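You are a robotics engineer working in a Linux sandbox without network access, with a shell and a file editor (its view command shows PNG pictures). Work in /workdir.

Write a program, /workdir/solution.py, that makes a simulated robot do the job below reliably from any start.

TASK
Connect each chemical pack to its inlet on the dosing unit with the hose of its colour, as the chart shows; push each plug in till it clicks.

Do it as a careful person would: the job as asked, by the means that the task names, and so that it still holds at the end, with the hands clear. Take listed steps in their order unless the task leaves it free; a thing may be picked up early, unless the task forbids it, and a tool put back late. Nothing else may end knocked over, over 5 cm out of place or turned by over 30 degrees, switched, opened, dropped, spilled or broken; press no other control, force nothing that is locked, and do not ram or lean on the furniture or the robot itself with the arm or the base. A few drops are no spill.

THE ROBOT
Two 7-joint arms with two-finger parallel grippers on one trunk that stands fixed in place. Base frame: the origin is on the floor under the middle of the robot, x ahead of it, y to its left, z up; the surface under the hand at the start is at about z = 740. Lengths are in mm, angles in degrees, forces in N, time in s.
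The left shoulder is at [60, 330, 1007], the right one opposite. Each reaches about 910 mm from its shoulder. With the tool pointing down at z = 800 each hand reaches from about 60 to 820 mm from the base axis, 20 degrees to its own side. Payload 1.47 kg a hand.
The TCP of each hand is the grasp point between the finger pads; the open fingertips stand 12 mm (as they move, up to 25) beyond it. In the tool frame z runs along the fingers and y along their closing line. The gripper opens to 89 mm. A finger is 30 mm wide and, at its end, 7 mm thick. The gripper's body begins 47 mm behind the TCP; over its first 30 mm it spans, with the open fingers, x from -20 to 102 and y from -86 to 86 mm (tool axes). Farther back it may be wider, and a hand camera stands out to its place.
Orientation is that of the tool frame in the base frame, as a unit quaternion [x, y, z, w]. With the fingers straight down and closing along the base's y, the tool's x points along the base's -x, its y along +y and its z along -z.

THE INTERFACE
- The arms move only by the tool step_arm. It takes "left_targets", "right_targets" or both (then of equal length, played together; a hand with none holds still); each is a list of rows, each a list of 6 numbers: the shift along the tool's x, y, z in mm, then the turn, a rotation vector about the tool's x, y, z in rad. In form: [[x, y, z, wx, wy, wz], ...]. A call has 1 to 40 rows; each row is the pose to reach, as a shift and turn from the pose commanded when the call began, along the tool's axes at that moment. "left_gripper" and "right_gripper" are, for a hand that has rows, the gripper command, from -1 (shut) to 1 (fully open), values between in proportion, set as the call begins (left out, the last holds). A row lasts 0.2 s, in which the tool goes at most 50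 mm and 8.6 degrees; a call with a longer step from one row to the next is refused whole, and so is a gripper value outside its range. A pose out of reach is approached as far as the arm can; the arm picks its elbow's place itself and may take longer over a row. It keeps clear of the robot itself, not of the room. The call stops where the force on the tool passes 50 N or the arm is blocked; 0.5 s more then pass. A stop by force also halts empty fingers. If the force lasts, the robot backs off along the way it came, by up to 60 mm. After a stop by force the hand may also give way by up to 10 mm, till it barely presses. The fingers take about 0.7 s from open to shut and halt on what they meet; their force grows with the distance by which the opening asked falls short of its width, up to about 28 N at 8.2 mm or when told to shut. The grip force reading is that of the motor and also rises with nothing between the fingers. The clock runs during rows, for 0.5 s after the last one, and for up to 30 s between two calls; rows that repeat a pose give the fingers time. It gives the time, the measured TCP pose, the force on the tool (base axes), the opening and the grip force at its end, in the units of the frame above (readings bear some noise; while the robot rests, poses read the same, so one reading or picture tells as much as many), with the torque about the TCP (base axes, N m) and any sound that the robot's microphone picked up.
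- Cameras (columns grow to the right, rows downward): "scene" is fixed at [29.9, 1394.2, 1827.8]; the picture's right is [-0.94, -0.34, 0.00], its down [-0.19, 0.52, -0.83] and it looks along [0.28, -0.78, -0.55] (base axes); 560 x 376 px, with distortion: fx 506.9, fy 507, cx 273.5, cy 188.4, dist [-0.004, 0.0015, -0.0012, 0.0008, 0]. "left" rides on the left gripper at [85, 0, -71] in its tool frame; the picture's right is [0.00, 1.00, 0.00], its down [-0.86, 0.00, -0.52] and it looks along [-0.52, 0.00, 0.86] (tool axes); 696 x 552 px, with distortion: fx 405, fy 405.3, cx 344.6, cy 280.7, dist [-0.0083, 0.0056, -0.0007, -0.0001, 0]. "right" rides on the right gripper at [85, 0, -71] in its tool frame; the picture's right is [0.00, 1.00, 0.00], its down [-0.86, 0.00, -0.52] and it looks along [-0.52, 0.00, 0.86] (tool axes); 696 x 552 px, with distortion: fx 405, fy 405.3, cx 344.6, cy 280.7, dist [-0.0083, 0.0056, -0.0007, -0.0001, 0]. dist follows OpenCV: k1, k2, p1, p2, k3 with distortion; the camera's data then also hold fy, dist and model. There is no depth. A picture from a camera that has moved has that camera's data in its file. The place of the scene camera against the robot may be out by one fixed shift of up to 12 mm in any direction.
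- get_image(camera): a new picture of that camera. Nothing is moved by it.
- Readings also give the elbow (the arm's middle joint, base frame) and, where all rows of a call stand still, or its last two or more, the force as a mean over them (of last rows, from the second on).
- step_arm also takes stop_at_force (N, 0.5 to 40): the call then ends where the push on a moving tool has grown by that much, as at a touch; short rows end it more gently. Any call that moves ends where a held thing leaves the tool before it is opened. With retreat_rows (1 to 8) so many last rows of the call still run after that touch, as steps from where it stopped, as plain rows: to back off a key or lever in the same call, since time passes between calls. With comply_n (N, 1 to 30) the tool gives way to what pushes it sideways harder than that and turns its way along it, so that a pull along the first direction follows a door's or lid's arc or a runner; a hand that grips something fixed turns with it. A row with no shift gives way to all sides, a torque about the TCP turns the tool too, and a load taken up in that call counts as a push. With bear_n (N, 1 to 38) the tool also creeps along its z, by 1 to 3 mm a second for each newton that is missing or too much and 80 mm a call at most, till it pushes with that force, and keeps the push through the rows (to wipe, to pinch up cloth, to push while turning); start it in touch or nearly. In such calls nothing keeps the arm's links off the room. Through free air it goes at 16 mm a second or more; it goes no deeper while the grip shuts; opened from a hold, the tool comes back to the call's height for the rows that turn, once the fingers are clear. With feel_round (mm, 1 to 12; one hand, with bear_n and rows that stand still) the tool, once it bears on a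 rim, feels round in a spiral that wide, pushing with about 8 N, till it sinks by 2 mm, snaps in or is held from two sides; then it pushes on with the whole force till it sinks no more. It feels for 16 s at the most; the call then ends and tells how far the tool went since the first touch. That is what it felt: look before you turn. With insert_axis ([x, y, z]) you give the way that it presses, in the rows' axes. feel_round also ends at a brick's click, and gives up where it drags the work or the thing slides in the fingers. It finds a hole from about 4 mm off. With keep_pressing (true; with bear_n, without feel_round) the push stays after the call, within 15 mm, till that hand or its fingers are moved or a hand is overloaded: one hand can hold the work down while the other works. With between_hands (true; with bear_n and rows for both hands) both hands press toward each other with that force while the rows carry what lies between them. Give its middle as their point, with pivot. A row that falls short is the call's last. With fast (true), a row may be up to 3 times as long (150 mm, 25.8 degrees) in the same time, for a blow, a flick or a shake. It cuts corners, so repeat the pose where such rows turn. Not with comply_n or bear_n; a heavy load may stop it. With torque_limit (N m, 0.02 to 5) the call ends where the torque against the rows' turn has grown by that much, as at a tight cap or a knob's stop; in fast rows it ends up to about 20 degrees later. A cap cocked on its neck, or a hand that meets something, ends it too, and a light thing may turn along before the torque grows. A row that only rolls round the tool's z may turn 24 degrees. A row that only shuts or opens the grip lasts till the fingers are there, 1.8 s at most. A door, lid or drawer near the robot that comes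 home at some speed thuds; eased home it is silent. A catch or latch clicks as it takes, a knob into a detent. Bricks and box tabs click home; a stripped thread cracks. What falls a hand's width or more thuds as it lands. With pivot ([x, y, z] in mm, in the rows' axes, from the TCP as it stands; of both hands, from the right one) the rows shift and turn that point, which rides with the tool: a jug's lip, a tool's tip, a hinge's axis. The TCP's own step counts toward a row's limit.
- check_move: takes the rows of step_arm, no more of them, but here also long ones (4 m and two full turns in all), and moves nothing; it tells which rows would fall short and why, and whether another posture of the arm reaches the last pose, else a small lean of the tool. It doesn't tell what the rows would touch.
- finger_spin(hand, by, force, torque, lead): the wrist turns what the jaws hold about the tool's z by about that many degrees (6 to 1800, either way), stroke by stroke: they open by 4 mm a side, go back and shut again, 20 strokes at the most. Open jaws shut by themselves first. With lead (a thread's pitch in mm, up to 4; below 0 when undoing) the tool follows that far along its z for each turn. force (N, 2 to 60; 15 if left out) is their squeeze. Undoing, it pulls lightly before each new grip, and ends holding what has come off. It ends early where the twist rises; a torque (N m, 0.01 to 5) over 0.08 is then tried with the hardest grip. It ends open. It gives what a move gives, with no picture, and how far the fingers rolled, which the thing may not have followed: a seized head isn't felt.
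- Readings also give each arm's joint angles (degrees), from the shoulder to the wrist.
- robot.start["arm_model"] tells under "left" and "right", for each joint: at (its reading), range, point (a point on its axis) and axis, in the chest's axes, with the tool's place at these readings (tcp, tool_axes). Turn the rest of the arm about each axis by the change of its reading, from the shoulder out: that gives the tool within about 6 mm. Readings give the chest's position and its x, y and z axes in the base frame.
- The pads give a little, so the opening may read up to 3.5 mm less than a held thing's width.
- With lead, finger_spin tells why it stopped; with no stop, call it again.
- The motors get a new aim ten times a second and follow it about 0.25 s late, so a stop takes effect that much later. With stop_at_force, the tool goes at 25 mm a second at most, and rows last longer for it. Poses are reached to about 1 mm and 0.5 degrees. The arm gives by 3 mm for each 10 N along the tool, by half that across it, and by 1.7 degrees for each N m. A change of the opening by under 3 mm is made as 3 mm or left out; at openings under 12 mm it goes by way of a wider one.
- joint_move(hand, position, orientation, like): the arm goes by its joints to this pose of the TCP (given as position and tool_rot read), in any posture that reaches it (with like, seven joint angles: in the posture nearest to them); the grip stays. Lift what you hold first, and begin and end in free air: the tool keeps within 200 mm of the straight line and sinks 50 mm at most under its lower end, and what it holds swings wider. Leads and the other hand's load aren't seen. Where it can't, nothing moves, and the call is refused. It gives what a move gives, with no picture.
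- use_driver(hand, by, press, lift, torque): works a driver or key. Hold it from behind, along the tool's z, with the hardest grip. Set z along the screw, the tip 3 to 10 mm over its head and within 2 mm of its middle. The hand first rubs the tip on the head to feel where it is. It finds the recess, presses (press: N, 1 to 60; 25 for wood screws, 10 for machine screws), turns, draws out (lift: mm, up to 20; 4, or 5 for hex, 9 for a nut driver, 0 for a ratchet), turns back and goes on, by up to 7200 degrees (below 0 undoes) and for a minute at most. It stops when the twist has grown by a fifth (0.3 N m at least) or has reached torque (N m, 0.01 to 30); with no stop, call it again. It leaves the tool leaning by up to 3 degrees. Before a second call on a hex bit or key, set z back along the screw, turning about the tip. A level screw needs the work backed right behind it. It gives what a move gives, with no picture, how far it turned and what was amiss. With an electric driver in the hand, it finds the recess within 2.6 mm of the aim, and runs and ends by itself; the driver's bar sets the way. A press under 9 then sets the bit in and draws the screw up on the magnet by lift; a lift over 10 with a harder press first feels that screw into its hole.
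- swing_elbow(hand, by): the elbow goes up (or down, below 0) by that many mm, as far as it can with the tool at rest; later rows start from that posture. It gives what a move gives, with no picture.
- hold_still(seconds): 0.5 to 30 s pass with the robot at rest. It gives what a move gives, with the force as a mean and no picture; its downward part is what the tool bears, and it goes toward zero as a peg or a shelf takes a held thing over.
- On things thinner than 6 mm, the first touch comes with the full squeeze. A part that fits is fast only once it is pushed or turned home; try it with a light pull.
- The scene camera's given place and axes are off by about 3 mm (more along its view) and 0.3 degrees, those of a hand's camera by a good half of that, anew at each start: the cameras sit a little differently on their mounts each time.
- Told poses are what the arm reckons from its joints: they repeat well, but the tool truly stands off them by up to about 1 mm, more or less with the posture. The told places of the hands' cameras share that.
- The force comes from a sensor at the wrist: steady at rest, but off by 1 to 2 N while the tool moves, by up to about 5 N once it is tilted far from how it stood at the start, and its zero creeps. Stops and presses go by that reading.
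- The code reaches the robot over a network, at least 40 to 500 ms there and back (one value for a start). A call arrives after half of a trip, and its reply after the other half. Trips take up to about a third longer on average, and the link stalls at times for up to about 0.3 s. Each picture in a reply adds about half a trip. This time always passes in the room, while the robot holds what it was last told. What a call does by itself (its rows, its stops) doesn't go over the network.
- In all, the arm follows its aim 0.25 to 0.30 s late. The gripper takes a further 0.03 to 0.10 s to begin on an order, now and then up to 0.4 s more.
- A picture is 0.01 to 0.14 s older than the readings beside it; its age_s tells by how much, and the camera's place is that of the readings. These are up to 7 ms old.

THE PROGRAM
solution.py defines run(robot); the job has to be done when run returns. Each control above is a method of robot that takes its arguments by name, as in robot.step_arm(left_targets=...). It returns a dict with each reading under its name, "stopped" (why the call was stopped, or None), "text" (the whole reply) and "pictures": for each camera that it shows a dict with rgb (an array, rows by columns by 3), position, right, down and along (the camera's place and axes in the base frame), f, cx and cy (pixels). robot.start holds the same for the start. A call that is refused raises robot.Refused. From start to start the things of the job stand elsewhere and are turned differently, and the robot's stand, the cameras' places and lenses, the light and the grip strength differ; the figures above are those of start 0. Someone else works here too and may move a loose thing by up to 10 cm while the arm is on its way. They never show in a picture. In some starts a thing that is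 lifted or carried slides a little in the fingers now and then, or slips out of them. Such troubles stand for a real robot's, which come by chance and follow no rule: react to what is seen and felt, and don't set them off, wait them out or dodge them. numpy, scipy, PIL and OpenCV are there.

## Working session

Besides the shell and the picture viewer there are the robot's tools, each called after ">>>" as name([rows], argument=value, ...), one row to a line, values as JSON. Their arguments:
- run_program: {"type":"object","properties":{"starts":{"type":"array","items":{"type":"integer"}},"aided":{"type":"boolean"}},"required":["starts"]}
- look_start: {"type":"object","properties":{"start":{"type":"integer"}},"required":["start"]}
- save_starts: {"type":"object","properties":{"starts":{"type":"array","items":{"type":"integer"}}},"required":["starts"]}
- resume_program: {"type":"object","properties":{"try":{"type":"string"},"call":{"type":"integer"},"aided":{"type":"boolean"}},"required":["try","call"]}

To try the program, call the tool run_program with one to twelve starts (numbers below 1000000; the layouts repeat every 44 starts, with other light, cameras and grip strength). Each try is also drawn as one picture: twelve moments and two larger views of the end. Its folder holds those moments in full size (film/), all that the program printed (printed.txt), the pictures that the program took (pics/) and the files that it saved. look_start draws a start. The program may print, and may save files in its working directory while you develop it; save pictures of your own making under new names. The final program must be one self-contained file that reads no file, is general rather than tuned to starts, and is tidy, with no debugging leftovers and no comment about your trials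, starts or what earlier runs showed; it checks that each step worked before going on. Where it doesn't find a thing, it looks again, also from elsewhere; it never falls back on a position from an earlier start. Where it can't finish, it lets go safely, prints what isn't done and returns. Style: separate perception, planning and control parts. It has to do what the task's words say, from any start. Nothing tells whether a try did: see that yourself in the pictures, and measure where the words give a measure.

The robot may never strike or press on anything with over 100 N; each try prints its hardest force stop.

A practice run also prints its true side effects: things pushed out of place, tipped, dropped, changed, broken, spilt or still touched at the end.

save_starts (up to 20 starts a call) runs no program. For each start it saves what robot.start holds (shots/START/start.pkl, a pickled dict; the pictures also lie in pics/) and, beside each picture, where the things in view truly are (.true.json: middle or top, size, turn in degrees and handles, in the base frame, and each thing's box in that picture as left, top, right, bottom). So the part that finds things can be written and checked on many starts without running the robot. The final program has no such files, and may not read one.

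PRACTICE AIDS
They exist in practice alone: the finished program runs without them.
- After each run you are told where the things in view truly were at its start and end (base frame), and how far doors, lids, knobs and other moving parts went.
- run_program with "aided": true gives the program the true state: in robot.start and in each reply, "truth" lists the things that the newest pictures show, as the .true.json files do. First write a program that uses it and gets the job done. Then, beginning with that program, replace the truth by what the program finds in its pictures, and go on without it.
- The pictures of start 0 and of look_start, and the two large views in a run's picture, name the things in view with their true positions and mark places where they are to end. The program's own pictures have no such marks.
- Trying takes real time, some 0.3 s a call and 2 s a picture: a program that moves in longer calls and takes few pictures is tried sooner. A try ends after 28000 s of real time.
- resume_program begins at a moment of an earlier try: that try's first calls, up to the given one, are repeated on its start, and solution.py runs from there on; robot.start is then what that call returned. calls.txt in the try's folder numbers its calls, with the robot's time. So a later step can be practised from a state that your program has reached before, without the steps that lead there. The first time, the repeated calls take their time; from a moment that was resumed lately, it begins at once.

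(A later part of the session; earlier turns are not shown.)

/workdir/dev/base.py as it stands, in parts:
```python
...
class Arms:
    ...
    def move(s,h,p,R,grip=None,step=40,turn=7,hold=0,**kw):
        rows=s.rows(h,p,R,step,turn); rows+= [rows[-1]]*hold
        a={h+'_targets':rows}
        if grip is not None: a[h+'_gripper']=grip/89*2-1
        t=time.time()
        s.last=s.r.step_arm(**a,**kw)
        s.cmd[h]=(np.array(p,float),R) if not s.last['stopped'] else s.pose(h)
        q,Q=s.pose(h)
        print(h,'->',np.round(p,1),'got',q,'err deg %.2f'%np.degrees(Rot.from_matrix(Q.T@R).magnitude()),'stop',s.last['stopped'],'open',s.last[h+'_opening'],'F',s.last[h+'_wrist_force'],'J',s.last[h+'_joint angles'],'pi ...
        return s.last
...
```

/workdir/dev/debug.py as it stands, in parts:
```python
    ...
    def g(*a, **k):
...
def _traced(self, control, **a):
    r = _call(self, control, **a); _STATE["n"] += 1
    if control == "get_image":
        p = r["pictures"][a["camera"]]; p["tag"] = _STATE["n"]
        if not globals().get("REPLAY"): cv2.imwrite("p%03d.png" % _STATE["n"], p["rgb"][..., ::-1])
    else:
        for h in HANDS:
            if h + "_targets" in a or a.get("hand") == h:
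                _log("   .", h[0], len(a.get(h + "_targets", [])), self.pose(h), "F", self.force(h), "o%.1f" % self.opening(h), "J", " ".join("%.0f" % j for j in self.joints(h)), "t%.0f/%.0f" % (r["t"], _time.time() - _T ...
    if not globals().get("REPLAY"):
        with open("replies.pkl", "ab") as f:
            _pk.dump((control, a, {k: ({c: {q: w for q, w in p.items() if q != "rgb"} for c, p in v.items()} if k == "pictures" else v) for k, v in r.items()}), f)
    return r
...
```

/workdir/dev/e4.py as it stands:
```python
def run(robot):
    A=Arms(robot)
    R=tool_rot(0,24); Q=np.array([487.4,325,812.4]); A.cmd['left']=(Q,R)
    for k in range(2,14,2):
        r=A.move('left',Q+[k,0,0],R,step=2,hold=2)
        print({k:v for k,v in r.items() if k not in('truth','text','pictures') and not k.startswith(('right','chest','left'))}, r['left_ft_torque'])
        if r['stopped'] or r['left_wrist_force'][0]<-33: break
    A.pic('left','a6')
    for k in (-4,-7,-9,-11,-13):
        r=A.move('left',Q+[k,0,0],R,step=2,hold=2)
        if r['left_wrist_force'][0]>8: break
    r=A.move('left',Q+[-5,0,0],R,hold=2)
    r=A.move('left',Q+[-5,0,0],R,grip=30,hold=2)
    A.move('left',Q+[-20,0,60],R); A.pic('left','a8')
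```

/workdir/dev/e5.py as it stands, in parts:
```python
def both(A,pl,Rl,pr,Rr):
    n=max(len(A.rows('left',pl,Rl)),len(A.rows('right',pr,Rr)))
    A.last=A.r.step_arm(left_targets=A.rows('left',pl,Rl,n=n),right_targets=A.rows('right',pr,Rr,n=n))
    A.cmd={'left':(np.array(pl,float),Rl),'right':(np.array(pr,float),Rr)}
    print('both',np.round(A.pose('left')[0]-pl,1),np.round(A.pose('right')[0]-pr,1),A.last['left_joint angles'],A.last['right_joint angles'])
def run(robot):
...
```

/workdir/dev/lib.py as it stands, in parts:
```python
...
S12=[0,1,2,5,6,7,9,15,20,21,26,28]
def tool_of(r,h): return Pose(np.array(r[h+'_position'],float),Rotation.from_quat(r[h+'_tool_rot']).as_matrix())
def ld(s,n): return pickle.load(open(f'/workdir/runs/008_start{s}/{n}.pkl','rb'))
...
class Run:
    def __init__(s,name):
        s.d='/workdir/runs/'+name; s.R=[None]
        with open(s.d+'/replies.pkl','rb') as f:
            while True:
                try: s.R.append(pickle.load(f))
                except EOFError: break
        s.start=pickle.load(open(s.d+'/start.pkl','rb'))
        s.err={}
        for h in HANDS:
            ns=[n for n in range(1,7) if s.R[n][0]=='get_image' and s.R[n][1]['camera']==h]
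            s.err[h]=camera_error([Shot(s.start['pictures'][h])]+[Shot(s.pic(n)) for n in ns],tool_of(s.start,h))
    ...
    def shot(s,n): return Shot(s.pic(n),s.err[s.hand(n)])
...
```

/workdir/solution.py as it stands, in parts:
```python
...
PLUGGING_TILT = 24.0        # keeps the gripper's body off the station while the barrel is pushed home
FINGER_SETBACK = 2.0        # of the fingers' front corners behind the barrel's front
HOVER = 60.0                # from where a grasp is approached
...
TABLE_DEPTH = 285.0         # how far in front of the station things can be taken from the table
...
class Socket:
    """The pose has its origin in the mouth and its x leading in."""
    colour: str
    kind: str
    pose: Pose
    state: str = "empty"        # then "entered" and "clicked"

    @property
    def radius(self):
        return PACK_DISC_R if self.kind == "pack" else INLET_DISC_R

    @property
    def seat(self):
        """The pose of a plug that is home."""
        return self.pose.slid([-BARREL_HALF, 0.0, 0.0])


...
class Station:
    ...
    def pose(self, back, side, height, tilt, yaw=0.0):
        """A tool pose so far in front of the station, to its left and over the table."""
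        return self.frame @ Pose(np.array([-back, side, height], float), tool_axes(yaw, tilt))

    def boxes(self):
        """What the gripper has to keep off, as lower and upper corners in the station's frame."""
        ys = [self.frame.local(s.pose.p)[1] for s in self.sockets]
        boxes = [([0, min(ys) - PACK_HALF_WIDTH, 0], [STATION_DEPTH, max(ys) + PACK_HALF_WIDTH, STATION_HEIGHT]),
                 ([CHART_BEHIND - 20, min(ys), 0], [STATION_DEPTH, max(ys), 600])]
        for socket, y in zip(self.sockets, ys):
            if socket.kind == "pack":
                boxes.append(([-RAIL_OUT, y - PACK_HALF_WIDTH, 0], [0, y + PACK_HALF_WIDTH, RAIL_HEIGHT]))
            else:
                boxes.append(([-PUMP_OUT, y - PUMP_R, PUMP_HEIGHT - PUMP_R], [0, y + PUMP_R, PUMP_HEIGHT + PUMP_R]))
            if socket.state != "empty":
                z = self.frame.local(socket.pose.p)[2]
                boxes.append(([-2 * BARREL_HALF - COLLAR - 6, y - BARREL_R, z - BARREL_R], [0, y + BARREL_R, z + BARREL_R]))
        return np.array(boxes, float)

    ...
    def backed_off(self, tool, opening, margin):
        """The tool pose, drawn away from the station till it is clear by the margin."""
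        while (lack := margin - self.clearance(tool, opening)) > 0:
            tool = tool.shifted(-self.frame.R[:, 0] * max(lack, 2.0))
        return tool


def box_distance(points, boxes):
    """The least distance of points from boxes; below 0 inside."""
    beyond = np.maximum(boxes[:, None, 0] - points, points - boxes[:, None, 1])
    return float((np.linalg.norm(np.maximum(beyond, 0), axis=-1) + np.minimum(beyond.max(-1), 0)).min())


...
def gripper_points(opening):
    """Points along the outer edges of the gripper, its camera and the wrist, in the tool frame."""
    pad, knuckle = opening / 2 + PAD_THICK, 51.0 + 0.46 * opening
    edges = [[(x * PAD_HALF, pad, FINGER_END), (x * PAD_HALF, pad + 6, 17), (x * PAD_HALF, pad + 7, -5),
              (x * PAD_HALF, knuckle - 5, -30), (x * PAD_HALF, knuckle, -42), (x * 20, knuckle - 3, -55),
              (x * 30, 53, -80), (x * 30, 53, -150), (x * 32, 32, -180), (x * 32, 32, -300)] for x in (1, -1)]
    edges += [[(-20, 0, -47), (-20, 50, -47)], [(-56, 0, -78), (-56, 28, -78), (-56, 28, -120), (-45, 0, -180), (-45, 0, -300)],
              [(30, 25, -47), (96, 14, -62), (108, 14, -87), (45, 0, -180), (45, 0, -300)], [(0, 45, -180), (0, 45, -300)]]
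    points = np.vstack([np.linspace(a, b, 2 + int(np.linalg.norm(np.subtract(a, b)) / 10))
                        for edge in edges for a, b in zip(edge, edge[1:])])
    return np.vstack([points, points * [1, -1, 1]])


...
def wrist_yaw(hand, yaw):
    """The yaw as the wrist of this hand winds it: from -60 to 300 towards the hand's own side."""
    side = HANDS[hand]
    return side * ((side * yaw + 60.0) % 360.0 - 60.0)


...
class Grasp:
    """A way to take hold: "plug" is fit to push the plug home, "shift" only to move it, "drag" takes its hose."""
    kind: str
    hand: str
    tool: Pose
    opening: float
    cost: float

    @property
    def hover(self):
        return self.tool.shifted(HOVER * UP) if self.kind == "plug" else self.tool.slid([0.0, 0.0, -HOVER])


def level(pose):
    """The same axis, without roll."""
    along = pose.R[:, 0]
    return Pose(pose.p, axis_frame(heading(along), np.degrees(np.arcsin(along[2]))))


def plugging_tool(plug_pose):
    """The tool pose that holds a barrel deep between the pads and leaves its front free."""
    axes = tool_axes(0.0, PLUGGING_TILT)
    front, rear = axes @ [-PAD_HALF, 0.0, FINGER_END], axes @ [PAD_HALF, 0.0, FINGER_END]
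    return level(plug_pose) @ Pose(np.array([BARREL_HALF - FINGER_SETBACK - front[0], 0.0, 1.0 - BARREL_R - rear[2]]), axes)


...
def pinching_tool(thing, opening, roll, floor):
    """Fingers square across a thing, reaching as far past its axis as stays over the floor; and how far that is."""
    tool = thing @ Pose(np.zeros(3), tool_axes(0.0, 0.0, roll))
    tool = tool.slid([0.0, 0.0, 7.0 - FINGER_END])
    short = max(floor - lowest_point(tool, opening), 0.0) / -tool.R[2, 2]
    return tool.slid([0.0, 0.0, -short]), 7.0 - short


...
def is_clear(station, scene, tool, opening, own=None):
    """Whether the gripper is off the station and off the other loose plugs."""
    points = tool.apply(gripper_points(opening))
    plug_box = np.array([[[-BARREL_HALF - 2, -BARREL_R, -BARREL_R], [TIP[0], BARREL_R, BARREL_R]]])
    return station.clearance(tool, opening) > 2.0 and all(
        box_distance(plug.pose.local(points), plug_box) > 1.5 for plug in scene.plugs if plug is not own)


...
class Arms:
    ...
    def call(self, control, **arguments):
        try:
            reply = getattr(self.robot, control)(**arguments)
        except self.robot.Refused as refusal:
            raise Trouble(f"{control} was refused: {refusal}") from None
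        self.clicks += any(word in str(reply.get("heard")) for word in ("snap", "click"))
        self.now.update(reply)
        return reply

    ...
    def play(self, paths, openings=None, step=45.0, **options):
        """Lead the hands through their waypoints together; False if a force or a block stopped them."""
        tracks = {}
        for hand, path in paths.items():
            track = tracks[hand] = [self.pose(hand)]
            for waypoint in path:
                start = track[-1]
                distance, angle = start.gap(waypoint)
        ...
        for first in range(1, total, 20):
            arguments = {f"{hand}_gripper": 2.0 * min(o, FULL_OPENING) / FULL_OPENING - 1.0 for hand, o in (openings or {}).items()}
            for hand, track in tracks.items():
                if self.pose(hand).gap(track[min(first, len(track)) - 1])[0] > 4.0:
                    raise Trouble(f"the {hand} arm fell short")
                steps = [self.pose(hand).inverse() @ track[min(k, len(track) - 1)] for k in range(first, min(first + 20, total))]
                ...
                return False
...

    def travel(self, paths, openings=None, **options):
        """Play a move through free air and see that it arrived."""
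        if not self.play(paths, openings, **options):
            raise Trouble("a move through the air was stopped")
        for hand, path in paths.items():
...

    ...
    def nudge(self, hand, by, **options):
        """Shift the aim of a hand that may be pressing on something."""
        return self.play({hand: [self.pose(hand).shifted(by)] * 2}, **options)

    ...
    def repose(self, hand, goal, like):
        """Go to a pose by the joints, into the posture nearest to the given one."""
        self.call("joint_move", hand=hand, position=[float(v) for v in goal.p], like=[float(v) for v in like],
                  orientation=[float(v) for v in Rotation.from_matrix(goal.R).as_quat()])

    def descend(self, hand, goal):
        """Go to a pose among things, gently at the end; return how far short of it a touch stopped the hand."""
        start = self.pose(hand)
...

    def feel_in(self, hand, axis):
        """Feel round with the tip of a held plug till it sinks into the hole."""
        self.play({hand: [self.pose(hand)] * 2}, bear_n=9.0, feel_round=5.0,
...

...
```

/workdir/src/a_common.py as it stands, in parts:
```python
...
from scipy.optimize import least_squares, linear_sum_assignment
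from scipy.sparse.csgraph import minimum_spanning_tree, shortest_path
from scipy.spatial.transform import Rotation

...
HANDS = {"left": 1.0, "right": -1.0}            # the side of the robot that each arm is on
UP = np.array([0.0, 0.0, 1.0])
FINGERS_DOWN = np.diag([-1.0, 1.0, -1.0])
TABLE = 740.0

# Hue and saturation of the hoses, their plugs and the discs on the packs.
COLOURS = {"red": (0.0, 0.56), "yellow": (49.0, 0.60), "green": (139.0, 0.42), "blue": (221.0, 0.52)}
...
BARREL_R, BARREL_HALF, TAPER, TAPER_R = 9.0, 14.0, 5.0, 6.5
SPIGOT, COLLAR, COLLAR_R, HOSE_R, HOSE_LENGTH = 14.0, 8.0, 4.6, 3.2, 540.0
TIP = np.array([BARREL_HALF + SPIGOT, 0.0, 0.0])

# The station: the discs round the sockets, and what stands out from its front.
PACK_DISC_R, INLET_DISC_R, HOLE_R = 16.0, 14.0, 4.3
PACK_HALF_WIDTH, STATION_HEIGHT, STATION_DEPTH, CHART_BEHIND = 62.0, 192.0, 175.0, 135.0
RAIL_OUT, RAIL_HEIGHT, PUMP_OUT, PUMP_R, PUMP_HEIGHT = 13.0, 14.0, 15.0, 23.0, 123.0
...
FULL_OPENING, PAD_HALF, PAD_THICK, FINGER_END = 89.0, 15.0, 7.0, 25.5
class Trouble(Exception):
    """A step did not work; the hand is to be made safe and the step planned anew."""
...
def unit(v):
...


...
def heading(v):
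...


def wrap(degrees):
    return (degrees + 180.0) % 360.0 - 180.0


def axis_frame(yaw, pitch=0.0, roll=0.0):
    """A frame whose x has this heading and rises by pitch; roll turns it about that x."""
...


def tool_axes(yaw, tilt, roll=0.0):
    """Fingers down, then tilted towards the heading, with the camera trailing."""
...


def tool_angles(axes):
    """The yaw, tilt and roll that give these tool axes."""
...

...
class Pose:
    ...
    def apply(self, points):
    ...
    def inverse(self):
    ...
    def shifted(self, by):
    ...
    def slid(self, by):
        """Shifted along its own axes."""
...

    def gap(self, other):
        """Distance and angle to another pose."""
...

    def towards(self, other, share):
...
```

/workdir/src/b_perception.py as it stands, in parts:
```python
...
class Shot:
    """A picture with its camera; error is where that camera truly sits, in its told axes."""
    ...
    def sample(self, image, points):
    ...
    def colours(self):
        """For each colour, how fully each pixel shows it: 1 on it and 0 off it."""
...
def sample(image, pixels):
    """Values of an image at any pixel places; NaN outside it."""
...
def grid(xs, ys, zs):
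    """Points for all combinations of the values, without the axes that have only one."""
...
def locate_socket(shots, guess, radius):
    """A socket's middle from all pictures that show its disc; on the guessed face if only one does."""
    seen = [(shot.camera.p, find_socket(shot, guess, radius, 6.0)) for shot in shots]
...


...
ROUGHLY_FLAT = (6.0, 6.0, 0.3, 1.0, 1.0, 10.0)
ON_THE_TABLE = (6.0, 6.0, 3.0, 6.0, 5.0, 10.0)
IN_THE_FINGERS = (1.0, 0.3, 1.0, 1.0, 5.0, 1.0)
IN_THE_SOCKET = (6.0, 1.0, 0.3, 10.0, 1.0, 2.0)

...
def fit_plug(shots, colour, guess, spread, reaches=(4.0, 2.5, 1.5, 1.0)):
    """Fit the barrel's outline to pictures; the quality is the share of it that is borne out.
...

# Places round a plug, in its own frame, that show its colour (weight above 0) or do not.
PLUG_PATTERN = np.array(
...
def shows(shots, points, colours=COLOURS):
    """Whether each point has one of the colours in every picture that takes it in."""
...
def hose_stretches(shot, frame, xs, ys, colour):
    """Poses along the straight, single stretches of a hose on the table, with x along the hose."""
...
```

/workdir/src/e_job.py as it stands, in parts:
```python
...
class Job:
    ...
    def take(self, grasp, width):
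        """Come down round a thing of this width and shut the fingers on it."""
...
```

View /tmp/m.png

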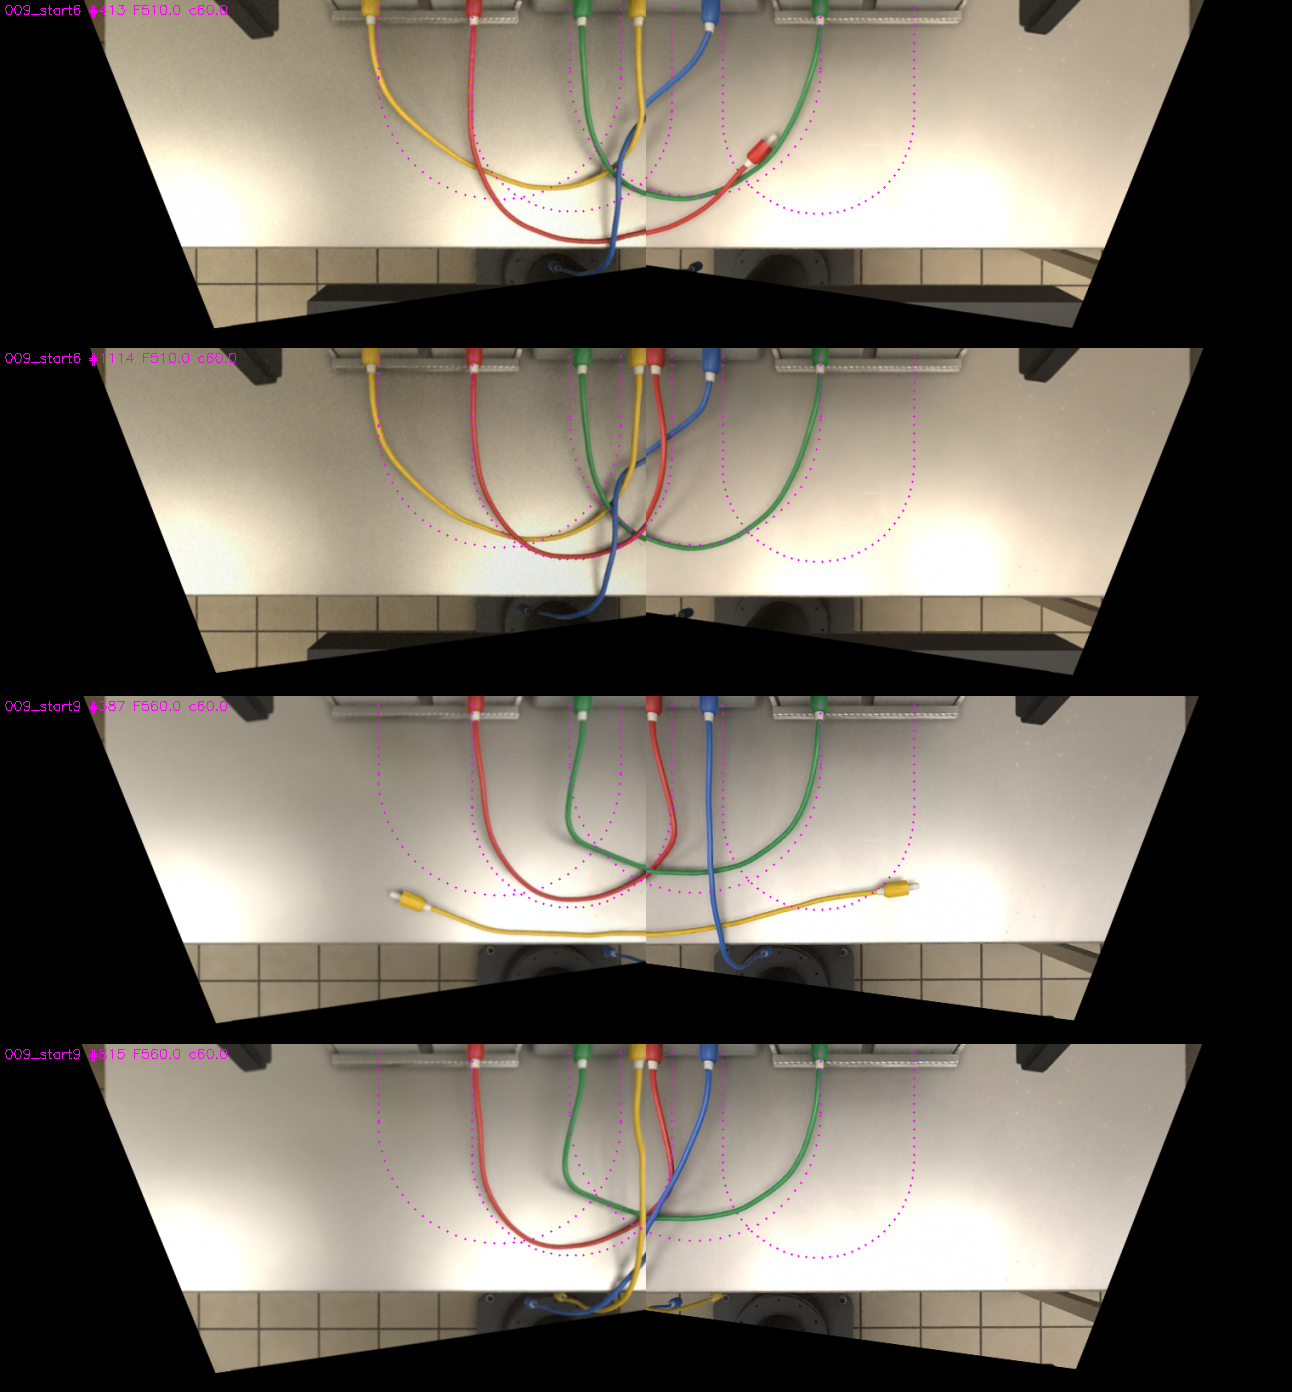

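```bash
cd /workdir; cp -r src dev/src_v1
python3 - <<'E'
import re
p='/workdir/src/a_common.py'; s=open(p).read()
s=s.replace("from scipy.sparse.csgraph import minimum_spanning_tree, shortest_path\n","")
s=s.replace("TABLE = 740.0\n","TABLE = 740.0\nTABLE_DEPTH, TABLE_HALF_WIDTH = 280.0, 640.0     # from the middle of the station's front\n")
s=s.replace("TIP = np.array([BARREL_HALF + SPIGOT, 0.0, 0.0])\n","TIP = np.array([BARREL_HALF + SPIGOT, 0.0, 0.0])\nPLUGS_APART = HOSE_LENGTH + 2 * (BARREL_HALF + COLLAR)\n")
s=s.replace('''def tool_axes(yaw''','''def level(pose):
    """The same axis, without roll."""
    along = pose.R[:, 0]
    return Pose(pose.p, axis_frame(heading(along), pitch_of(along)))


def tool_axes(yaw''')
s=s.replace('''def wrap(degrees):
    return (degrees + 180.0) % 360.0 - 180.0
''','''def pitch_of(v):
    return float(np.degrees(np.arctan2(v[2], np.hypot(v[0], v[1]))))
''')
s=s.replace('''    def gap(self, other):''','''    def turned(self, yaw, pitch=0.0, roll=0.0):
        """Turned about its own axes."""
        return Pose(self.p, self.R @ axis_frame(yaw, pitch, roll))

    def gap(self, other):''')
open(p,'w').write(s)

p='/workdir/src/b_perception.py'; s=open(p).read()
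s=s.replace("IN_THE_FINGERS = (1.0, 0.3, 1.0, 1.0, 5.0, 1.0)\n","")
s=s.replace('''# Places round a plug, in its own frame''','''def lying_plug(shots, plug):
    """A plug on the table from two near views: flat on it, unless they clearly show that it rests on something."""
    free = fit_plug(shots, plug.colour, plug.pose, ON_THE_TABLE)
    along = free.pose.R[:, 0]
    if abs(pitch_of(along)) > 4.0 or free.pose.p[2] > TABLE + BARREL_R + 2.0:
        return free
    flat = Pose(np.r_[free.pose.p[:2], TABLE + BARREL_R], axis_frame(heading(along)))
    return fit_plug(shots, plug.colour, flat, ROUGHLY_FLAT, reaches=(1.5, 1.0))


# Seen from behind, the colour along the top of a plug ends at the barrel's front, begins at the
# collar's foot and ends at the hose.
RIDGE = np.array([[BARREL_HALF, 0.0, BARREL_R - 0.4], [-BARREL_HALF, 0.0, COLLAR_R], [-BARREL_HALF - COLLAR, 0.0, HOSE_R - 1.0]])
RIDGE_STEPS = np.array([-1.0, 1.0, -1.0])


def held_plug(shot, colour, guess):
    """The pose of a plug between the pads, where it can only have slid and pitched; or None."""
    upward = np.cross([0.0, 1.0, 0.0], unit(guess.local(shot.camera.p) * [1, 0, 1]))
    upward *= np.sign(upward[2])
    shifts, pitches = np.arange(-10.0, 10.1, 0.2), np.arange(-20.0, 20.1, 0.5)
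    points = np.array([RIDGE @ axis_frame(0.0, pitch).T for pitch in pitches]) + shifts[:, None, None, None] * upward

    def strength(offset):
        return np.mean([shot.sample(shot.colours[colour], guess.apply(points + offset * upward + [0.0, y, 0.0]))
                        for y in (-1.5, -0.5, 0.5, 1.5)], axis=0)

    steps = RIDGE_STEPS * np.nan_to_num(sum(strength(d) - strength(-d) for d in (0.25, 0.7))) / 2
    scores = steps.sum(-1) + steps.min(-1) - 0.002 * shifts[:, None] ** 2 - 0.0005 * pitches ** 2
    i, j = np.unravel_index(np.argmax(scores), scores.shape)
    if steps[i, j].min() < 0.05 or steps[i, j].sum() < 0.6:
        return None
    return guess.slid(shifts[i] * upward).turned(0.0, pitches[j])


# Places round a plug, in its own frame''')
s+='''

def table_span(frame, middle, half_depth=400.0, half_width=400.0):
    """A stretch of the table round a point, as the frame and the xs and ys in it."""
    x, y, _ = frame.local(middle)
    xs = np.arange(max(x - half_depth, -TABLE_DEPTH - 60.0), min(x + half_depth, 0.0))
    return frame, xs, np.arange(y - half_width, y + half_width)


def hoses_on_top(shots, frame, left, right):
    """The colours that hide a hose anywhere between its left and right plug."""
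    xs, ys = np.arange(-TABLE_DEPTH, 0.0), np.arange(frame.local(right.pose.p)[1], frame.local(left.pose.p)[1])
    if len(ys) < 100:
        return set()
    own = shows(shots, frame.apply(grid(xs, ys, [2 * HOSE_R])), [left.colour])
    bare = own.sum(0) >= 4
    if not bare.any():
        return set()
    course = np.interp(ys, ys[bare], (xs @ own)[bare] / own.sum(0)[bare])
    gaps = frame.apply(np.c_[course, ys, np.full(len(ys), 2 * HOSE_R)])[~bare]
    return {other for other in COLOURS if other != left.colour and shows(shots, gaps, [other]).sum() >= 3}


@dataclass
class Scene:
    """The loose plugs, and the pictures of the table in which they were found."""
    plugs: list
    shots: list
'''
open(p,'w').write(s)
E
cat > src/c_planning.py <<'E'


# ======================================================================================
# Planning
# ======================================================================================

PLUGGING_TILT = 26.0        # keeps the gripper's body off the station while the barrel is pushed home
FINGER_SETBACK = 2.0        # of the fingers' front corners behind the barrel's front
HOVER = 60.0                # from where a grasp is approached
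CARRY_HEIGHT = 88.0         # of a carried plug over the table
HANDS_APART = 380.0         # how far apart two plugs have to lie to be taken by both hands


@dataclass(eq=False)
class Socket:
    """The pose has its origin in the mouth and its x leading in."""
    colour: str
    kind: str
    pose: Pose
    state: str = "empty"        # then "entered" and "clicked"

    @property
    def radius(self):
        return PACK_DISC_R if self.kind == "pack" else INLET_DISC_R

    @property
    def seat(self):
        """The pose of a plug that is home."""
        return self.pose.slid([-BARREL_HALF, 0.0, 0.0])


@dataclass
class Station:
    frame: Pose
    sockets: list

    def y(self, thing):
        """How far to the left of the station's middle a socket or a plug is."""
        return float(self.frame.local(thing.pose.p)[1])

    def back(self, point):
        """How far in front of the station a point is."""
        return float(-self.frame.local(point)[0])

    def free_sockets(self, colour):
        """Left to right."""
        return sorted((s for s in self.sockets if s.colour == colour and s.state == "empty"), key=self.y, reverse=True)

    def mate(self, socket):
        return next(s for s in self.sockets if s.colour == socket.colour and s is not socket)

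    def hand_for(self, socket):
        """The left end of a hose is plugged by the left hand, and the right end by the right."""
        return "left" if self.y(socket) > self.y(self.mate(socket)) else "right"

    def pose(self, back, side, height, tilt, yaw=0.0):
        """A tool pose so far in front of the station, to its left and over the table."""
        return self.frame @ Pose(np.array([-back, side, height], float), tool_axes(yaw, tilt))

    def off_loop(self, colour, points):
        """How far points lie, seen from above, from where a hose will run once it is connected."""
        a, b = (self.y(s) for s in self.sockets if s.colour == colour)
        radius = abs(a - b) / 2
        legs = 2 * BARREL_HALF + COLLAR + (HOSE_LENGTH - np.pi * radius) / 2
        local = self.frame.local(points)
        return np.abs(np.hypot(np.maximum(-local[..., 0] - legs, 0.0), local[..., 1] - (a + b) / 2) - radius)

    def boxes(self):
        """What the gripper has to keep off, as lower and upper corners in the station's frame."""
        ys = [self.y(s) for s in self.sockets]
        boxes = [([0, min(ys) - PACK_HALF_WIDTH, 0], [STATION_DEPTH, max(ys) + PACK_HALF_WIDTH, STATION_HEIGHT]),
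                 ([CHART_BEHIND - 20, min(ys), 0], [STATION_DEPTH, max(ys), 600])]
        for socket, y in zip(self.sockets, ys):
            if socket.kind == "pack":
                boxes.append(([-RAIL_OUT, y - PACK_HALF_WIDTH, 0], [0, y + PACK_HALF_WIDTH, RAIL_HEIGHT]))
            else:
                boxes.append(([-PUMP_OUT, y - PUMP_R, PUMP_HEIGHT - PUMP_R], [0, y + PUMP_R, PUMP_HEIGHT + PUMP_R]))
            if socket.state != "empty":
                z = self.frame.local(socket.pose.p)[2]
                boxes.append(([-2 * BARREL_HALF - COLLAR - 6, y - BARREL_R, z - BARREL_R], [0, y + BARREL_R, z + BARREL_R]))
        return np.array(boxes, float)

    def clearance(self, tool, opening):
        return box_distance(self.frame.local(tool.apply(gripper_points(opening))), self.boxes())

    def backed_off(self, tool, opening, margin):
        """The tool pose, drawn away from the station till it is clear by the margin."""
        while (lack := margin - self.clearance(tool, opening)) > 0:
            tool = tool.shifted(-self.frame.R[:, 0] * max(lack, 2.0))
        return tool


def box_distance(points, boxes):
    """The least distance of points from boxes; below 0 inside."""
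    beyond = np.maximum(boxes[:, None, 0] - points, points - boxes[:, None, 1])
    return float((np.linalg.norm(np.maximum(beyond, 0), axis=-1) + np.minimum(beyond.max(-1), 0)).min())


@lru_cache
def gripper_points(opening):
    """Points along the outer edges of the gripper, its camera and the wrist, in the tool frame."""
    pad, knuckle = opening / 2 + PAD_THICK, 51.0 + 0.46 * opening
    edges = [[(x * PAD_HALF, pad, FINGER_END), (x * PAD_HALF, pad + 6, 17), (x * PAD_HALF, pad + 7, -5),
              (x * PAD_HALF, knuckle - 5, -30), (x * PAD_HALF, knuckle, -42), (x * 20, knuckle - 3, -55),
              (x * 30, 53, -80), (x * 30, 53, -150), (x * 32, 32, -180), (x * 32, 32, -300)] for x in (1, -1)]
    edges += [[(-20, 0, -47), (-20, 50, -47)], [(-56, 0, -78), (-56, 28, -78), (-56, 28, -120), (-45, 0, -180), (-45, 0, -300)],
              [(30, 25, -47), (96, 14, -62), (108, 14, -87), (45, 0, -180), (45, 0, -300)], [(0, 45, -180), (0, 45, -300)]]
    points = np.vstack([np.linspace(a, b, 2 + int(np.linalg.norm(np.subtract(a, b)) / 10))
                        for edge in edges for a, b in zip(edge, edge[1:])])
    return np.vstack([points, points * [1, -1, 1]])


def lowest_point(tool, opening):
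    return float(tool.apply(gripper_points(opening))[:, 2].min() - TABLE)


# --------------------------------------------------------------------------- reach and routes

def wrist_yaw(hand, yaw):
    """The yaw as the wrist of this hand winds it: from -60 to 300 towards the hand's own side."""
    side = HANDS[hand]
    return side * ((side * yaw + 60.0) % 360.0 - 60.0)


def strain(hand, *tools):
    """How awkward it is for an arm to go through tool poses: 0 where it is easy, infinite out of its range."""
    side = HANDS[hand]
    yaws = np.array([side * wrist_yaw(hand, tool_angles(tool.R)[0]) for tool in tools])
    across = np.array([-side * tool.p[1] for tool in tools])
    if yaws.min() < -35.0 or yaws.max() > 250.0 or across.max() > 260.0:
        return np.inf
    return float(np.sum(np.maximum(-yaws, 0) / 5 + np.maximum(yaws - 150, 0) / 20 + np.maximum(across, 0) / 100))


def routes(starts, goals, station, openings):
    """For each hand, waypoints that wind the wrist the way it can go and keep off the station.

    The hands arrive together, and they turn early, so that a hose between them bends away from the station.
    """
    angles = {hand: np.array([tool_angles(starts[hand].R), tool_angles(goals[hand].R)]) for hand in goals}
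    for hand in goals:
        angles[hand][:, 0] = wrist_yaw(hand, angles[hand][:, 0])
    length = max(max(starts[hand].gap(goal)[0], 5.0 * np.ptp(angles[hand], axis=0).max()) for hand, goal in goals.items())
    shares = np.linspace(0.0, 1.0, 2 + int(length / 36.0))[1:-1]
    paths = {}
    for hand, goal in goals.items():
        start, opening, (first, last) = starts[hand], openings[hand], angles[hand]
        path = [Pose(start.p + s * (goal.p - start.p), tool_axes(*(first + s * (1.6 - 0.6 * s) * (last - first)))) for s in shares]
        if station is not None:
            margins = np.minimum(station.clearance(start, opening) + 0.2 * shares * length,
                                 station.clearance(goal, opening) + 0.2 * (1 - shares) * length)
            path = [station.backed_off(pose, opening, min(margin, 20.0) - 0.5) for pose, margin in zip(path, margins)]
        paths[hand] = path + [goal]
    return paths


def parking(hand):
    return Pose(np.array([330.0, 420.0 * HANDS[hand], 1100.0]), tool_axes(40.0 * HANDS[hand], 0.0))


# --------------------------------------------------------------------------- grasps

@dataclass
class End:
    """A loose end of a hose: its socket, its plug if that is in sight, and about where the plug ought to lie."""
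    socket: Socket
    plug: Plug
    rest: Pose


@dataclass
class Grasp:
    """A way to take hold: "plug" is fit to push the plug home, "shift" only to move it, "drag" takes its hose.

    thing is what comes between the fingers, with its x towards the tip; the plug's middle lies so far beyond it.
    """
    kind: str
    hand: str
    end: End
    thing: Pose
    tool: Pose
    opening: float
    cost: float
    beyond: float = 0.0

    @property
    def width(self):
        return 2 * (HOSE_R if self.kind == "drag" else BARREL_R)

    @property
    def hover(self):
        return self.tool.shifted(HOVER * UP) if self.kind == "plug" else self.tool.slid([0.0, 0.0, -HOVER])

    def tool_for(self, place):
        """The tool pose, rolled upright, that lays the plug down at a place."""
        held = level(self.thing).inverse() @ self.tool
        roll = tool_angles(held.R)[2] * np.sign(held.R[0, 0])
        tool = place.slid([-self.beyond, 0.0, 0.0]).turned(0.0, 0.0, roll) @ held
        return tool.shifted(max(0.8 - lowest_point(tool, 24), 0.8) * UP)

    def strain_to(self, place):
        """How awkward it is to take the plug to a place; infinite if the wrist would wind the long way round."""
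        tools = self.tool, self.tool_for(place)
        first, last = (wrist_yaw(self.hand, tool_angles(tool.R)[0]) for tool in tools)
        return strain(self.hand, *tools) if abs(last - first) < 180.0 else np.inf


def plugging_tool(plug_pose):
    """The tool pose that holds a barrel deep between the pads and leaves its front free."""
    axes = tool_axes(0.0, PLUGGING_TILT)
    front, rear = axes @ [-PAD_HALF, 0.0, FINGER_END], axes @ [PAD_HALF, 0.0, FINGER_END]
    return level(plug_pose) @ Pose(np.array([BARREL_HALF - FINGER_SETBACK - front[0], 0.0, 1.0 - BARREL_R - rear[2]]), axes)


def pinching_tool(thing, opening, roll, floor):
    """Fingers square across a thing, reaching as far past its axis as stays over the floor; and how far that is."""
    tool = thing @ Pose(np.zeros(3), tool_axes(0.0, 0.0, roll))
    tool = tool.slid([0.0, 0.0, 7.0 - FINGER_END])
    short = max(floor - lowest_point(tool, opening), 0.0) / -tool.R[2, 2]
    return tool.slid([0.0, 0.0, -short]), 7.0 - short


def finger_clutter(scene, tool, opening, colour, width):
    """Whether a hose lies where the fingers come down and shut, and whether one runs over what they are to take."""
    xs, ys = np.arange(-PAD_HALF, PAD_HALF + 1, 2.0), np.arange(width / 2 + 1.5, opening / 2 + PAD_THICK + 1.0, 1.5)
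    soles = grid(xs, np.r_[ys, -ys], [FINGER_END]).reshape(-1, 3)
    beside, points = np.abs(soles[:, 1]) > width / 2 + 5.0, tool.apply(soles)
    others = [name for name in COLOURS if name != colour]
    low = points[:, 2] < TABLE + 2 * HOSE_R
    points[:, 2] = TABLE + HOSE_R
    lying = (shows(scene.shots, points, others) | shows(scene.shots, points, [colour]) & beside) & low
    between = tool.apply(grid(xs, np.arange(-width / 2, width / 2, 2.0), [FINGER_END]).reshape(-1, 3))
    between[:, 2] = TABLE + width
    return lying.sum() > 2, shows(scene.shots, between, others).sum() > 4


def is_clear(station, scene, tool, opening, own=None):
    """Whether the gripper is off the station and off the other loose plugs."""
    points = tool.apply(gripper_points(opening))
    plug_box = np.array([[[-BARREL_HALF - 2, -BARREL_R, -BARREL_R], [TIP[0], BARREL_R, BARREL_R]]])
    return station.clearance(tool, opening) > 2.0 and all(
        box_distance(plug.pose.local(points), plug_box) > 1.5 for plug in scene.plugs if plug is not own)


def plugging_grasps(station, scene, end):
    """The grasp that is fit to push an end's plug home, if there is room for it."""
    hand, opening, tool = station.hand_for(end.socket), 2 * BARREL_R + 6.0, plugging_tool(end.plug.pose)
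    sunk = max(0.7 - lowest_point(tool, opening), 0.0)
    tool = tool.shifted(sunk * UP)
    grasp = Grasp("plug", hand, end, end.plug.pose, tool, opening, strain(hand, tool))
    fits = (sunk < 2.0 and is_clear(station, scene, tool, opening, end.plug) and station.clearance(grasp.hover, opening) > 2.0
            and not any(finger_clutter(scene, tool, opening, end.plug.colour, grasp.width)))
    return [grasp] if fits else []


def shifting_grasps(station, scene, end):
    """The ways to pinch a plug's barrel, leaning away from what is near it."""
    grasps, opening, thing = [], 2 * BARREL_R + 5.0, level(end.plug.pose)
    for flip, roll, floor in itertools.product((0.0, 180.0), (0, 10, -10, 18, -18, 25, -25, 31, -31), (0.6, 2 * HOSE_R + 0.8)):
        tool, depth = pinching_tool(thing.turned(flip), opening, roll, floor)
        if depth > -1.0 and is_clear(station, scene, tool, opening, end.plug):
            lying, over = finger_clutter(scene, tool, opening, end.plug.colour, 2 * BARREL_R)
            cost = (7.0 - depth) / 3.0 + abs(roll) / 20.0 + flip / 90.0 + 40.0 * lying + 25.0 * over
            grasps += [Grasp("shift", hand, end, thing, tool, opening, cost) for hand in HANDS]
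    for grasp in grasps:
        grasp.cost += grasp.strain_to(end.rest)
    return grasps


def dragging_grasps(station, scene, end, stretches):
    """The ways to pinch a hose; the stretches lead towards the end, each with the length from it to the plug's middle."""
    grasps, opening = [], 2 * HOSE_R + 12.0
    for stretch, beyond in sorted(stretches, key=lambda s: s[1]):
        if beyond < 45.0 or station.back(stretch.p) > TABLE_DEPTH + 8.0 or len(grasps) > 40:
            continue
        for flip, roll in itertools.product((0.0, 180.0), (0, 7, -7)):
            tool, _ = pinching_tool(stretch.turned(flip), opening, roll, 0.4)
            if is_clear(station, scene, tool, opening) and not any(finger_clutter(scene, tool, opening, end.socket.colour, 2 * HOSE_R)):
                cost = 12.0 + beyond / 30.0 + abs(roll) / 4.0
                grasps += [Grasp("drag", hand, end, stretch, tool, opening, cost, beyond) for hand in HANDS]
    for grasp in grasps:
        grasp.cost += grasp.strain_to(end.rest)
    return grasps


def leading(stretch, direction):
    """The stretch, turned about if it leads against the direction."""
    return stretch if stretch.R[:, 0] @ direction > 0 else stretch.turned(180.0)


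# --------------------------------------------------------------------------- where plugs are laid

def laid_out(station, socket, mate_plug=None):
    """Where a plug lies when its hose runs along the table from its other end."""
    side = HANDS[station.hand_for(socket)]
    y = station.y(mate_plug) + side * 0.93 * PLUGS_APART if mate_plug else station.y(station.mate(socket)) + side * 0.78 * PLUGS_APART
    y = np.clip(y, 90.0 - TABLE_HALF_WIDTH, TABLE_HALF_WIDTH - 90.0)
    return station.frame @ Pose(np.array([-130.0, y, BARREL_R]), axis_frame(side * 85.0))


def loose_ends(station, scene, colour):
    """The ends of a hose that are not plugged yet, left to right."""
    sockets = station.free_sockets(colour)
    plugs = sorted((p for p in scene.plugs if p.colour == colour), key=station.y, reverse=True)
    if len(plugs) < len(sockets):
        plugs = plugs + [None, None] if not plugs or plugs[0].pose.R[1, 0] > 0 else [None] + plugs
    ends = []
    for socket, plug in zip(sockets, plugs):
        mate = next((p for p in plugs if p is not None and p is not plug), None)
        if plug is None or mate is not None and abs(station.y(plug) - station.y(mate)) < HANDS_APART:
            rest = laid_out(station, socket, mate)
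        else:
            hand = station.hand_for(socket)
            yaw = HANDS[hand] * np.clip(HANDS[hand] * wrist_yaw(hand, heading(plug.pose.R[:, 0])), 15.0, 120.0)
            rest = Pose(np.r_[plug.pose.p[:2], TABLE + BARREL_R], axis_frame(yaw))
        ends.append(End(socket, plug, rest))
    return ends


def free_places(station, scene, socket, near):
    """Places round a pose, the best first, where a plug can lie so that it can be taken for plugging."""
    hand, yaw = station.hand_for(socket), heading(near.R[:, 0])
    ys = station.frame.local(near.p)[1] + np.arange(-120.0, 121.0, 8.0)
    places = grid(np.arange(55.0 - TABLE_DEPTH, -70.0, 8.0), ys[np.abs(ys) < TABLE_HALF_WIDTH - 60.0], [BARREL_R])
    places = station.frame.apply(places.reshape(-1, 3))
    if station.mate(socket).state != "empty":
        places = places[np.linalg.norm(places - station.mate(socket).pose.p, axis=1) < 0.85 * PLUGS_APART]
    others = [name for name in COLOURS if name != socket.colour]
    to_come = [station.off_loop(name, places) for name in others if station.free_sockets(name)]
    costs = np.linalg.norm(places - near.p, axis=1) / 20.0 + np.clip(50.0 - np.min(to_come + [[99.0] * len(places)], axis=0), 0, 20) / 4.0
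    room = grid(np.arange(-34.0, 39.0, 4.0), np.arange(-32.0, 33.0, 4.0), [HOSE_R - BARREL_R]).reshape(-1, 3)
    weights = 1 / 6 + 2.0 * (np.abs(room[:, :2]) < 25.0).all(1)
    options = []
    for change in (0.0, -15.0, 15.0, -30.0):
        axes = axis_frame(yaw + HANDS[hand] * change)
        taken = shows(scene.shots, places[:, None] + room @ axes.T, others)
        options += [(cost, Pose(place, axes)) for cost, place in zip(costs + abs(change) / 20.0 + taken @ weights, places)]
    for _, place in sorted(options, key=lambda option: option[0]):
        tool = plugging_tool(place)
        if strain(hand, tool) < 3.0 and station.clearance(tool, 2 * BARREL_R + 6.0) > 14.0:
            yield place


# --------------------------------------------------------------------------- what to do next

def hindrance(station, first, later, on_top):
    """How much it hinders that the hose of the first ends is connected before that of the later ones.

    The first one's loop sweeps over what lies farther out and throws off what lies on it; and
    the later one's plugs hook round that loop if they are carried across its legs.
    """
    backs = [np.mean([station.back((end.plug.pose if end.plug else end.rest).p) for end in ends]) for ends in (first, later)]
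    cost = max(backs[1] - backs[0], 0.0) / 15.0 + 10.0 * (later[0].socket.colour in on_top)
    legs = [station.y(first[0].socket), station.y(station.mate(first[0].socket))]
    for end in (end for end in later if end.plug):
        there, mate = station.y(end.socket), station.y(station.mate(end.socket))
        side = np.sign(there - mate)
        detours = [abs(leg - there) + abs(leg - mate) for leg in legs if side * there < side * leg < side * station.y(end.plug)]
        cost += max([0.0] + [detour - 0.85 * PLUGS_APART for detour in detours]) / 25.0
    return cost + 30.0 * (len(later) < len(first))


class Planner:
    """Chooses the grasps of the next step, and learns from those that went wrong."""

    def __init__(self, station):
        self.station = station
        self.setbacks = []

    def price(self, grasp):
        like = [g for g in self.setbacks if g.kind == grasp.kind and np.linalg.norm(g.thing.p - grasp.thing.p) < 25.0]
        return grasp.cost + sum(10.0 + 4.0 * (g.tool.gap(grasp.tool)[1] < 5.0) for g in like)

    def best(self, grasps):
        return min((grasp for grasp in grasps if np.isfinite(grasp.cost)), key=self.price, default=None)

    def hoses_in_order(self, scene):
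        """The loose ends of each hose, the hoses in the order that hinders least."""
        hoses = [ends for colour in COLOURS if (ends := loose_ends(self.station, scene, colour))]
        costs = {}
        for i, ends in enumerate(hoses):
            plugs = [end.plug for end in ends if end.plug]
            on_top = hoses_on_top(scene.shots, self.station.frame, *plugs) if len(plugs) == 2 else set()
            costs.update({(i, j): hindrance(self.station, ends, later, on_top) for j, later in enumerate(hoses)})
        order = min(itertools.permutations(range(len(hoses))), key=lambda o: sum(costs[pair] for pair in itertools.combinations(o, 2)))
        return [hoses[i] for i in order]

    def stretches_to(self, scene, end):
        """The bare stretches of an end's hose, as dragging_grasps takes them."""
        station, colour = self.station, end.socket.colour
        stretches = [s for shot in scene.shots
                     for s in hose_stretches(shot, *table_span(station.frame, shot.camera.p, half_width=300.0), colour)]
        if end.plug:
            return [(leading(s, end.plug.pose.p - s.p), s.gap(end.plug.pose)[0]) for s in stretches]
        mate = station.mate(end.socket)
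        known = [mate.seat] if mate.state != "empty" else [p.pose for p in scene.plugs if p.colour == colour]
        side = HANDS[station.hand_for(end.socket)]
        origin = min(known or stretches, key=lambda pose: side * pose.p[1], default=None)
        return [(leading(s, s.p - origin.p), max(PLUGS_APART - s.gap(origin)[0], 60.0)) for s in stretches]

    def moving_grasp(self, scene, end):
        """The best grasp to move an end to a better place: by its plug if that is easy, else by its hose."""
        grasp = self.best(shifting_grasps(self.station, scene, end)) if end.plug else None
        if grasp is None or self.price(grasp) > 12.0:
            grasp = self.best(([grasp] if grasp else []) + dragging_grasps(self.station, scene, end, self.stretches_to(scene, end)))
        return grasp

    def next_grasps(self, scene):
        """One grasp that moves an end that lies badly, or else the grasps that connect a hose; none if there are none."""
        station, steps = self.station, []
        hoses = self.hoses_in_order(scene)
        for rank, ends in enumerate(hoses):
            ready = []
            for end in ends:
                grasp = self.best(plugging_grasps(station, scene, end)) if end.plug else None
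                fit = grasp is not None and self.price(grasp) < 10.0 and end.rest.gap(end.plug.pose)[0] < 30.0
                ready += [grasp] * fit
                if not fit or rank > 0 and station.off_loop(hoses[0][0].socket.colour, end.plug.pose.p) < 30.0:
                    moving = self.moving_grasp(scene, end)
                    steps += [(self.price(moving) + 2.0 * rank - (10.0 if fit else 35.0), [moving])] if moving else []
                steps += [(self.price(grasp) + 70.0, [grasp])] if grasp else []
            if len(ready) == len(ends):
                steps.append((5.0 + 12.0 * rank, ready))
        return min(steps, key=lambda step: step[0], default=(0.0, []))[1]
E
cat > src/d_control.py <<'E'


# ======================================================================================
# Control
# ======================================================================================

class Arms:
    """Moves, readings and pictures; aims are the poses that the hands were last told to take."""

    def __init__(self, robot):
        self.robot = robot
        self.now = dict(robot.start)
        self.aims = {hand: self.pose(hand) for hand in HANDS}
        self.asked = {hand: self.opening(hand) for hand in HANDS}
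        self.camera_errors = dict.fromkeys(HANDS)
        self.clicks = 0

    def call(self, control, **arguments):
        try:
            reply = getattr(self.robot, control)(**arguments)
        except self.robot.Refused as refusal:
            raise Trouble(f"{control} was refused: {refusal}") from None
        self.clicks += any(word in str(reply.get("heard")) for word in ("snap", "click"))
        self.now.update(reply)
        return reply

    def pose(self, hand):
        return Pose(np.array(self.now[hand + "_position"], float), Rotation.from_quat(self.now[hand + "_tool_rot"]).as_matrix())

    def force(self, hand):
        return np.array(self.now[hand + "_wrist_force"], float)

    def opening(self, hand):
        return float(self.now[hand + "_opening"])

    def joints(self, hand):
        return np.array(self.now[hand + "_joint angles"], float)

    def holds(self, hand, width):
        """Whether the fingers are shut on something of about this width."""
        return self.asked[hand] == 0.0 and width - 3.2 < self.opening(hand) < width + 1.8

    def picture(self, hand):
        return self.call("get_image", camera=hand)["pictures"][hand]

    def look(self, hand):
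        return Shot(self.picture(hand), self.camera_errors[hand])

    def rows(self, paths, step):
        """The waypoints of the hands, filled in to rows that are short enough."""
        rows = [{hand: self.aims[hand] for hand in paths}]
        for k in range(max(map(len, paths.values()))):
            starts, goals = rows[-1], {hand: path[min(k, len(path) - 1)] for hand, path in paths.items()}
            count = max(int(np.ceil((np.array([starts[hand].gap(goals[hand]) for hand in paths]) / [step, 8.0]).max())), 1)
            rows += [{hand: starts[hand].towards(goals[hand], n / count) for hand in paths} for n in range(1, count + 1)]
        return rows

    def play(self, paths, openings=None, step=45.0, **options):
        """Lead the hands through their waypoints together; False if a force, a block or a slip stopped them."""
        rows, openings = self.rows(paths, step), openings or {}
        self.asked.update(openings)
        for first in range(0, len(rows) - 1, 20):
            some = rows[first or 1:first + 21]
            arguments = {f"{hand}_gripper": 2.0 * opening / FULL_OPENING - 1.0 for hand, opening in openings.items()}
            for hand in paths:
                if self.aims[hand].gap(rows[first][hand])[0] > 6.0:
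                    raise Trouble(f"the {hand} arm fell short")
                steps = [self.aims[hand].inverse() @ row[hand] for row in some]
                arguments[hand + "_targets"] = [[*map(float, s.p), *map(float, Rotation.from_matrix(s.R).as_rotvec())] for s in steps]
            stopped = self.call("step_arm", **arguments, **options)["stopped"]
            for hand in paths:
                distance, angle = some[-1][hand].gap(self.pose(hand))
                arrived = not stopped and distance < 1.6 and angle < 1.2
                self.aims[hand] = some[-1][hand].towards(self.pose(hand), 0.35 if arrived else 1.0)
            if stopped:
                return False
        return True

    def travel(self, paths, openings=None, **options):
        """Play a move through free air and see that it arrived."""
        if not self.play(paths, openings, **options):
            raise Trouble("a move through the air was stopped")
        for hand, path in paths.items():
            distance, angle = self.pose(hand).gap(path[-1])
            if distance > 6.0 or angle > 3.0:
                raise Trouble(f"the {hand} arm fell short")

    def nudge(self, hand, by, **options):
        """Shift the aim of a hand that may be pressing on something."""
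        return self.play({hand: [self.aims[hand].shifted(by)] * 2}, **options)

    def grip(self, hand, opening):
        self.play({hand: [self.aims[hand]] * 3}, {hand: opening})

    def repose(self, hand, goal, like):
        """Go to a pose by the joints, into the posture nearest to the given one."""
        self.call("joint_move", hand=hand, position=[float(v) for v in goal.p], like=[float(v) for v in like],
                  orientation=[float(v) for v in Rotation.from_matrix(goal.R).as_quat()])
        self.aims[hand] = self.pose(hand)

    def descend(self, hand, goal):
        """Go to a pose among things, gently at the end; return how far short of it a touch stopped the hand."""
        start = self.aims[hand]
        near = goal.towards(start, min(8.0 / max(start.gap(goal)[0], 1e-6), 1.0))
        if self.play({hand: [near]}, step=5.0, stop_at_force=4.0) and self.play({hand: [goal]}, step=1.4, stop_at_force=3.0):
            return 0.0
        return self.pose(hand).gap(goal)[0]

    def feel_round(self, hand, axis):
        """Feel round with the tip of a held plug till it sinks into the hole."""
        self.play({hand: [self.aims[hand]] * 2}, bear_n=9.0, feel_round=5.0,
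                  insert_axis=[float(v) for v in axis @ self.pose(hand).R])

    def push(self, hand, goal, axis, tip, free, most):
        """Push along an axis in small steps, till it clicks, the tool is level with the goal or the push is too hard.

        The tool gives way sideways and is kept to the goal's axes by turning it about the tip;
        free is the force reading out of touch. Returns whether it clicked.
        """
        clicks = self.clicks
        for _ in range(20):
            tool, aim, load = self.pose(hand), self.aims[hand], self.force(hand) - free
            push = -load @ axis
            if self.clicks > clicks or push > most or (goal.p - tool.p) @ axis < 0.0:
                break
            step = 2.2 * axis + np.clip(0.12 * (load + push * axis), -0.8, 0.8) + (0.3 * UP if push > 4.0 else 0.0)
            axes = aim.R @ tool.R.T @ tool.towards(goal, 0.6).R
            if not self.play({hand: [Pose(aim.apply(tip) + step - axes @ tip, axes)] * 2}):
                break
        return self.clicks > clicks

    def unload(self, hand, free):
        for _ in range(4):
            load = self.force(hand) - free
            if np.linalg.norm(load) < 3.5:
                return
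            self.nudge(hand, 0.3 * load)
E
```

```text
(no output)
```

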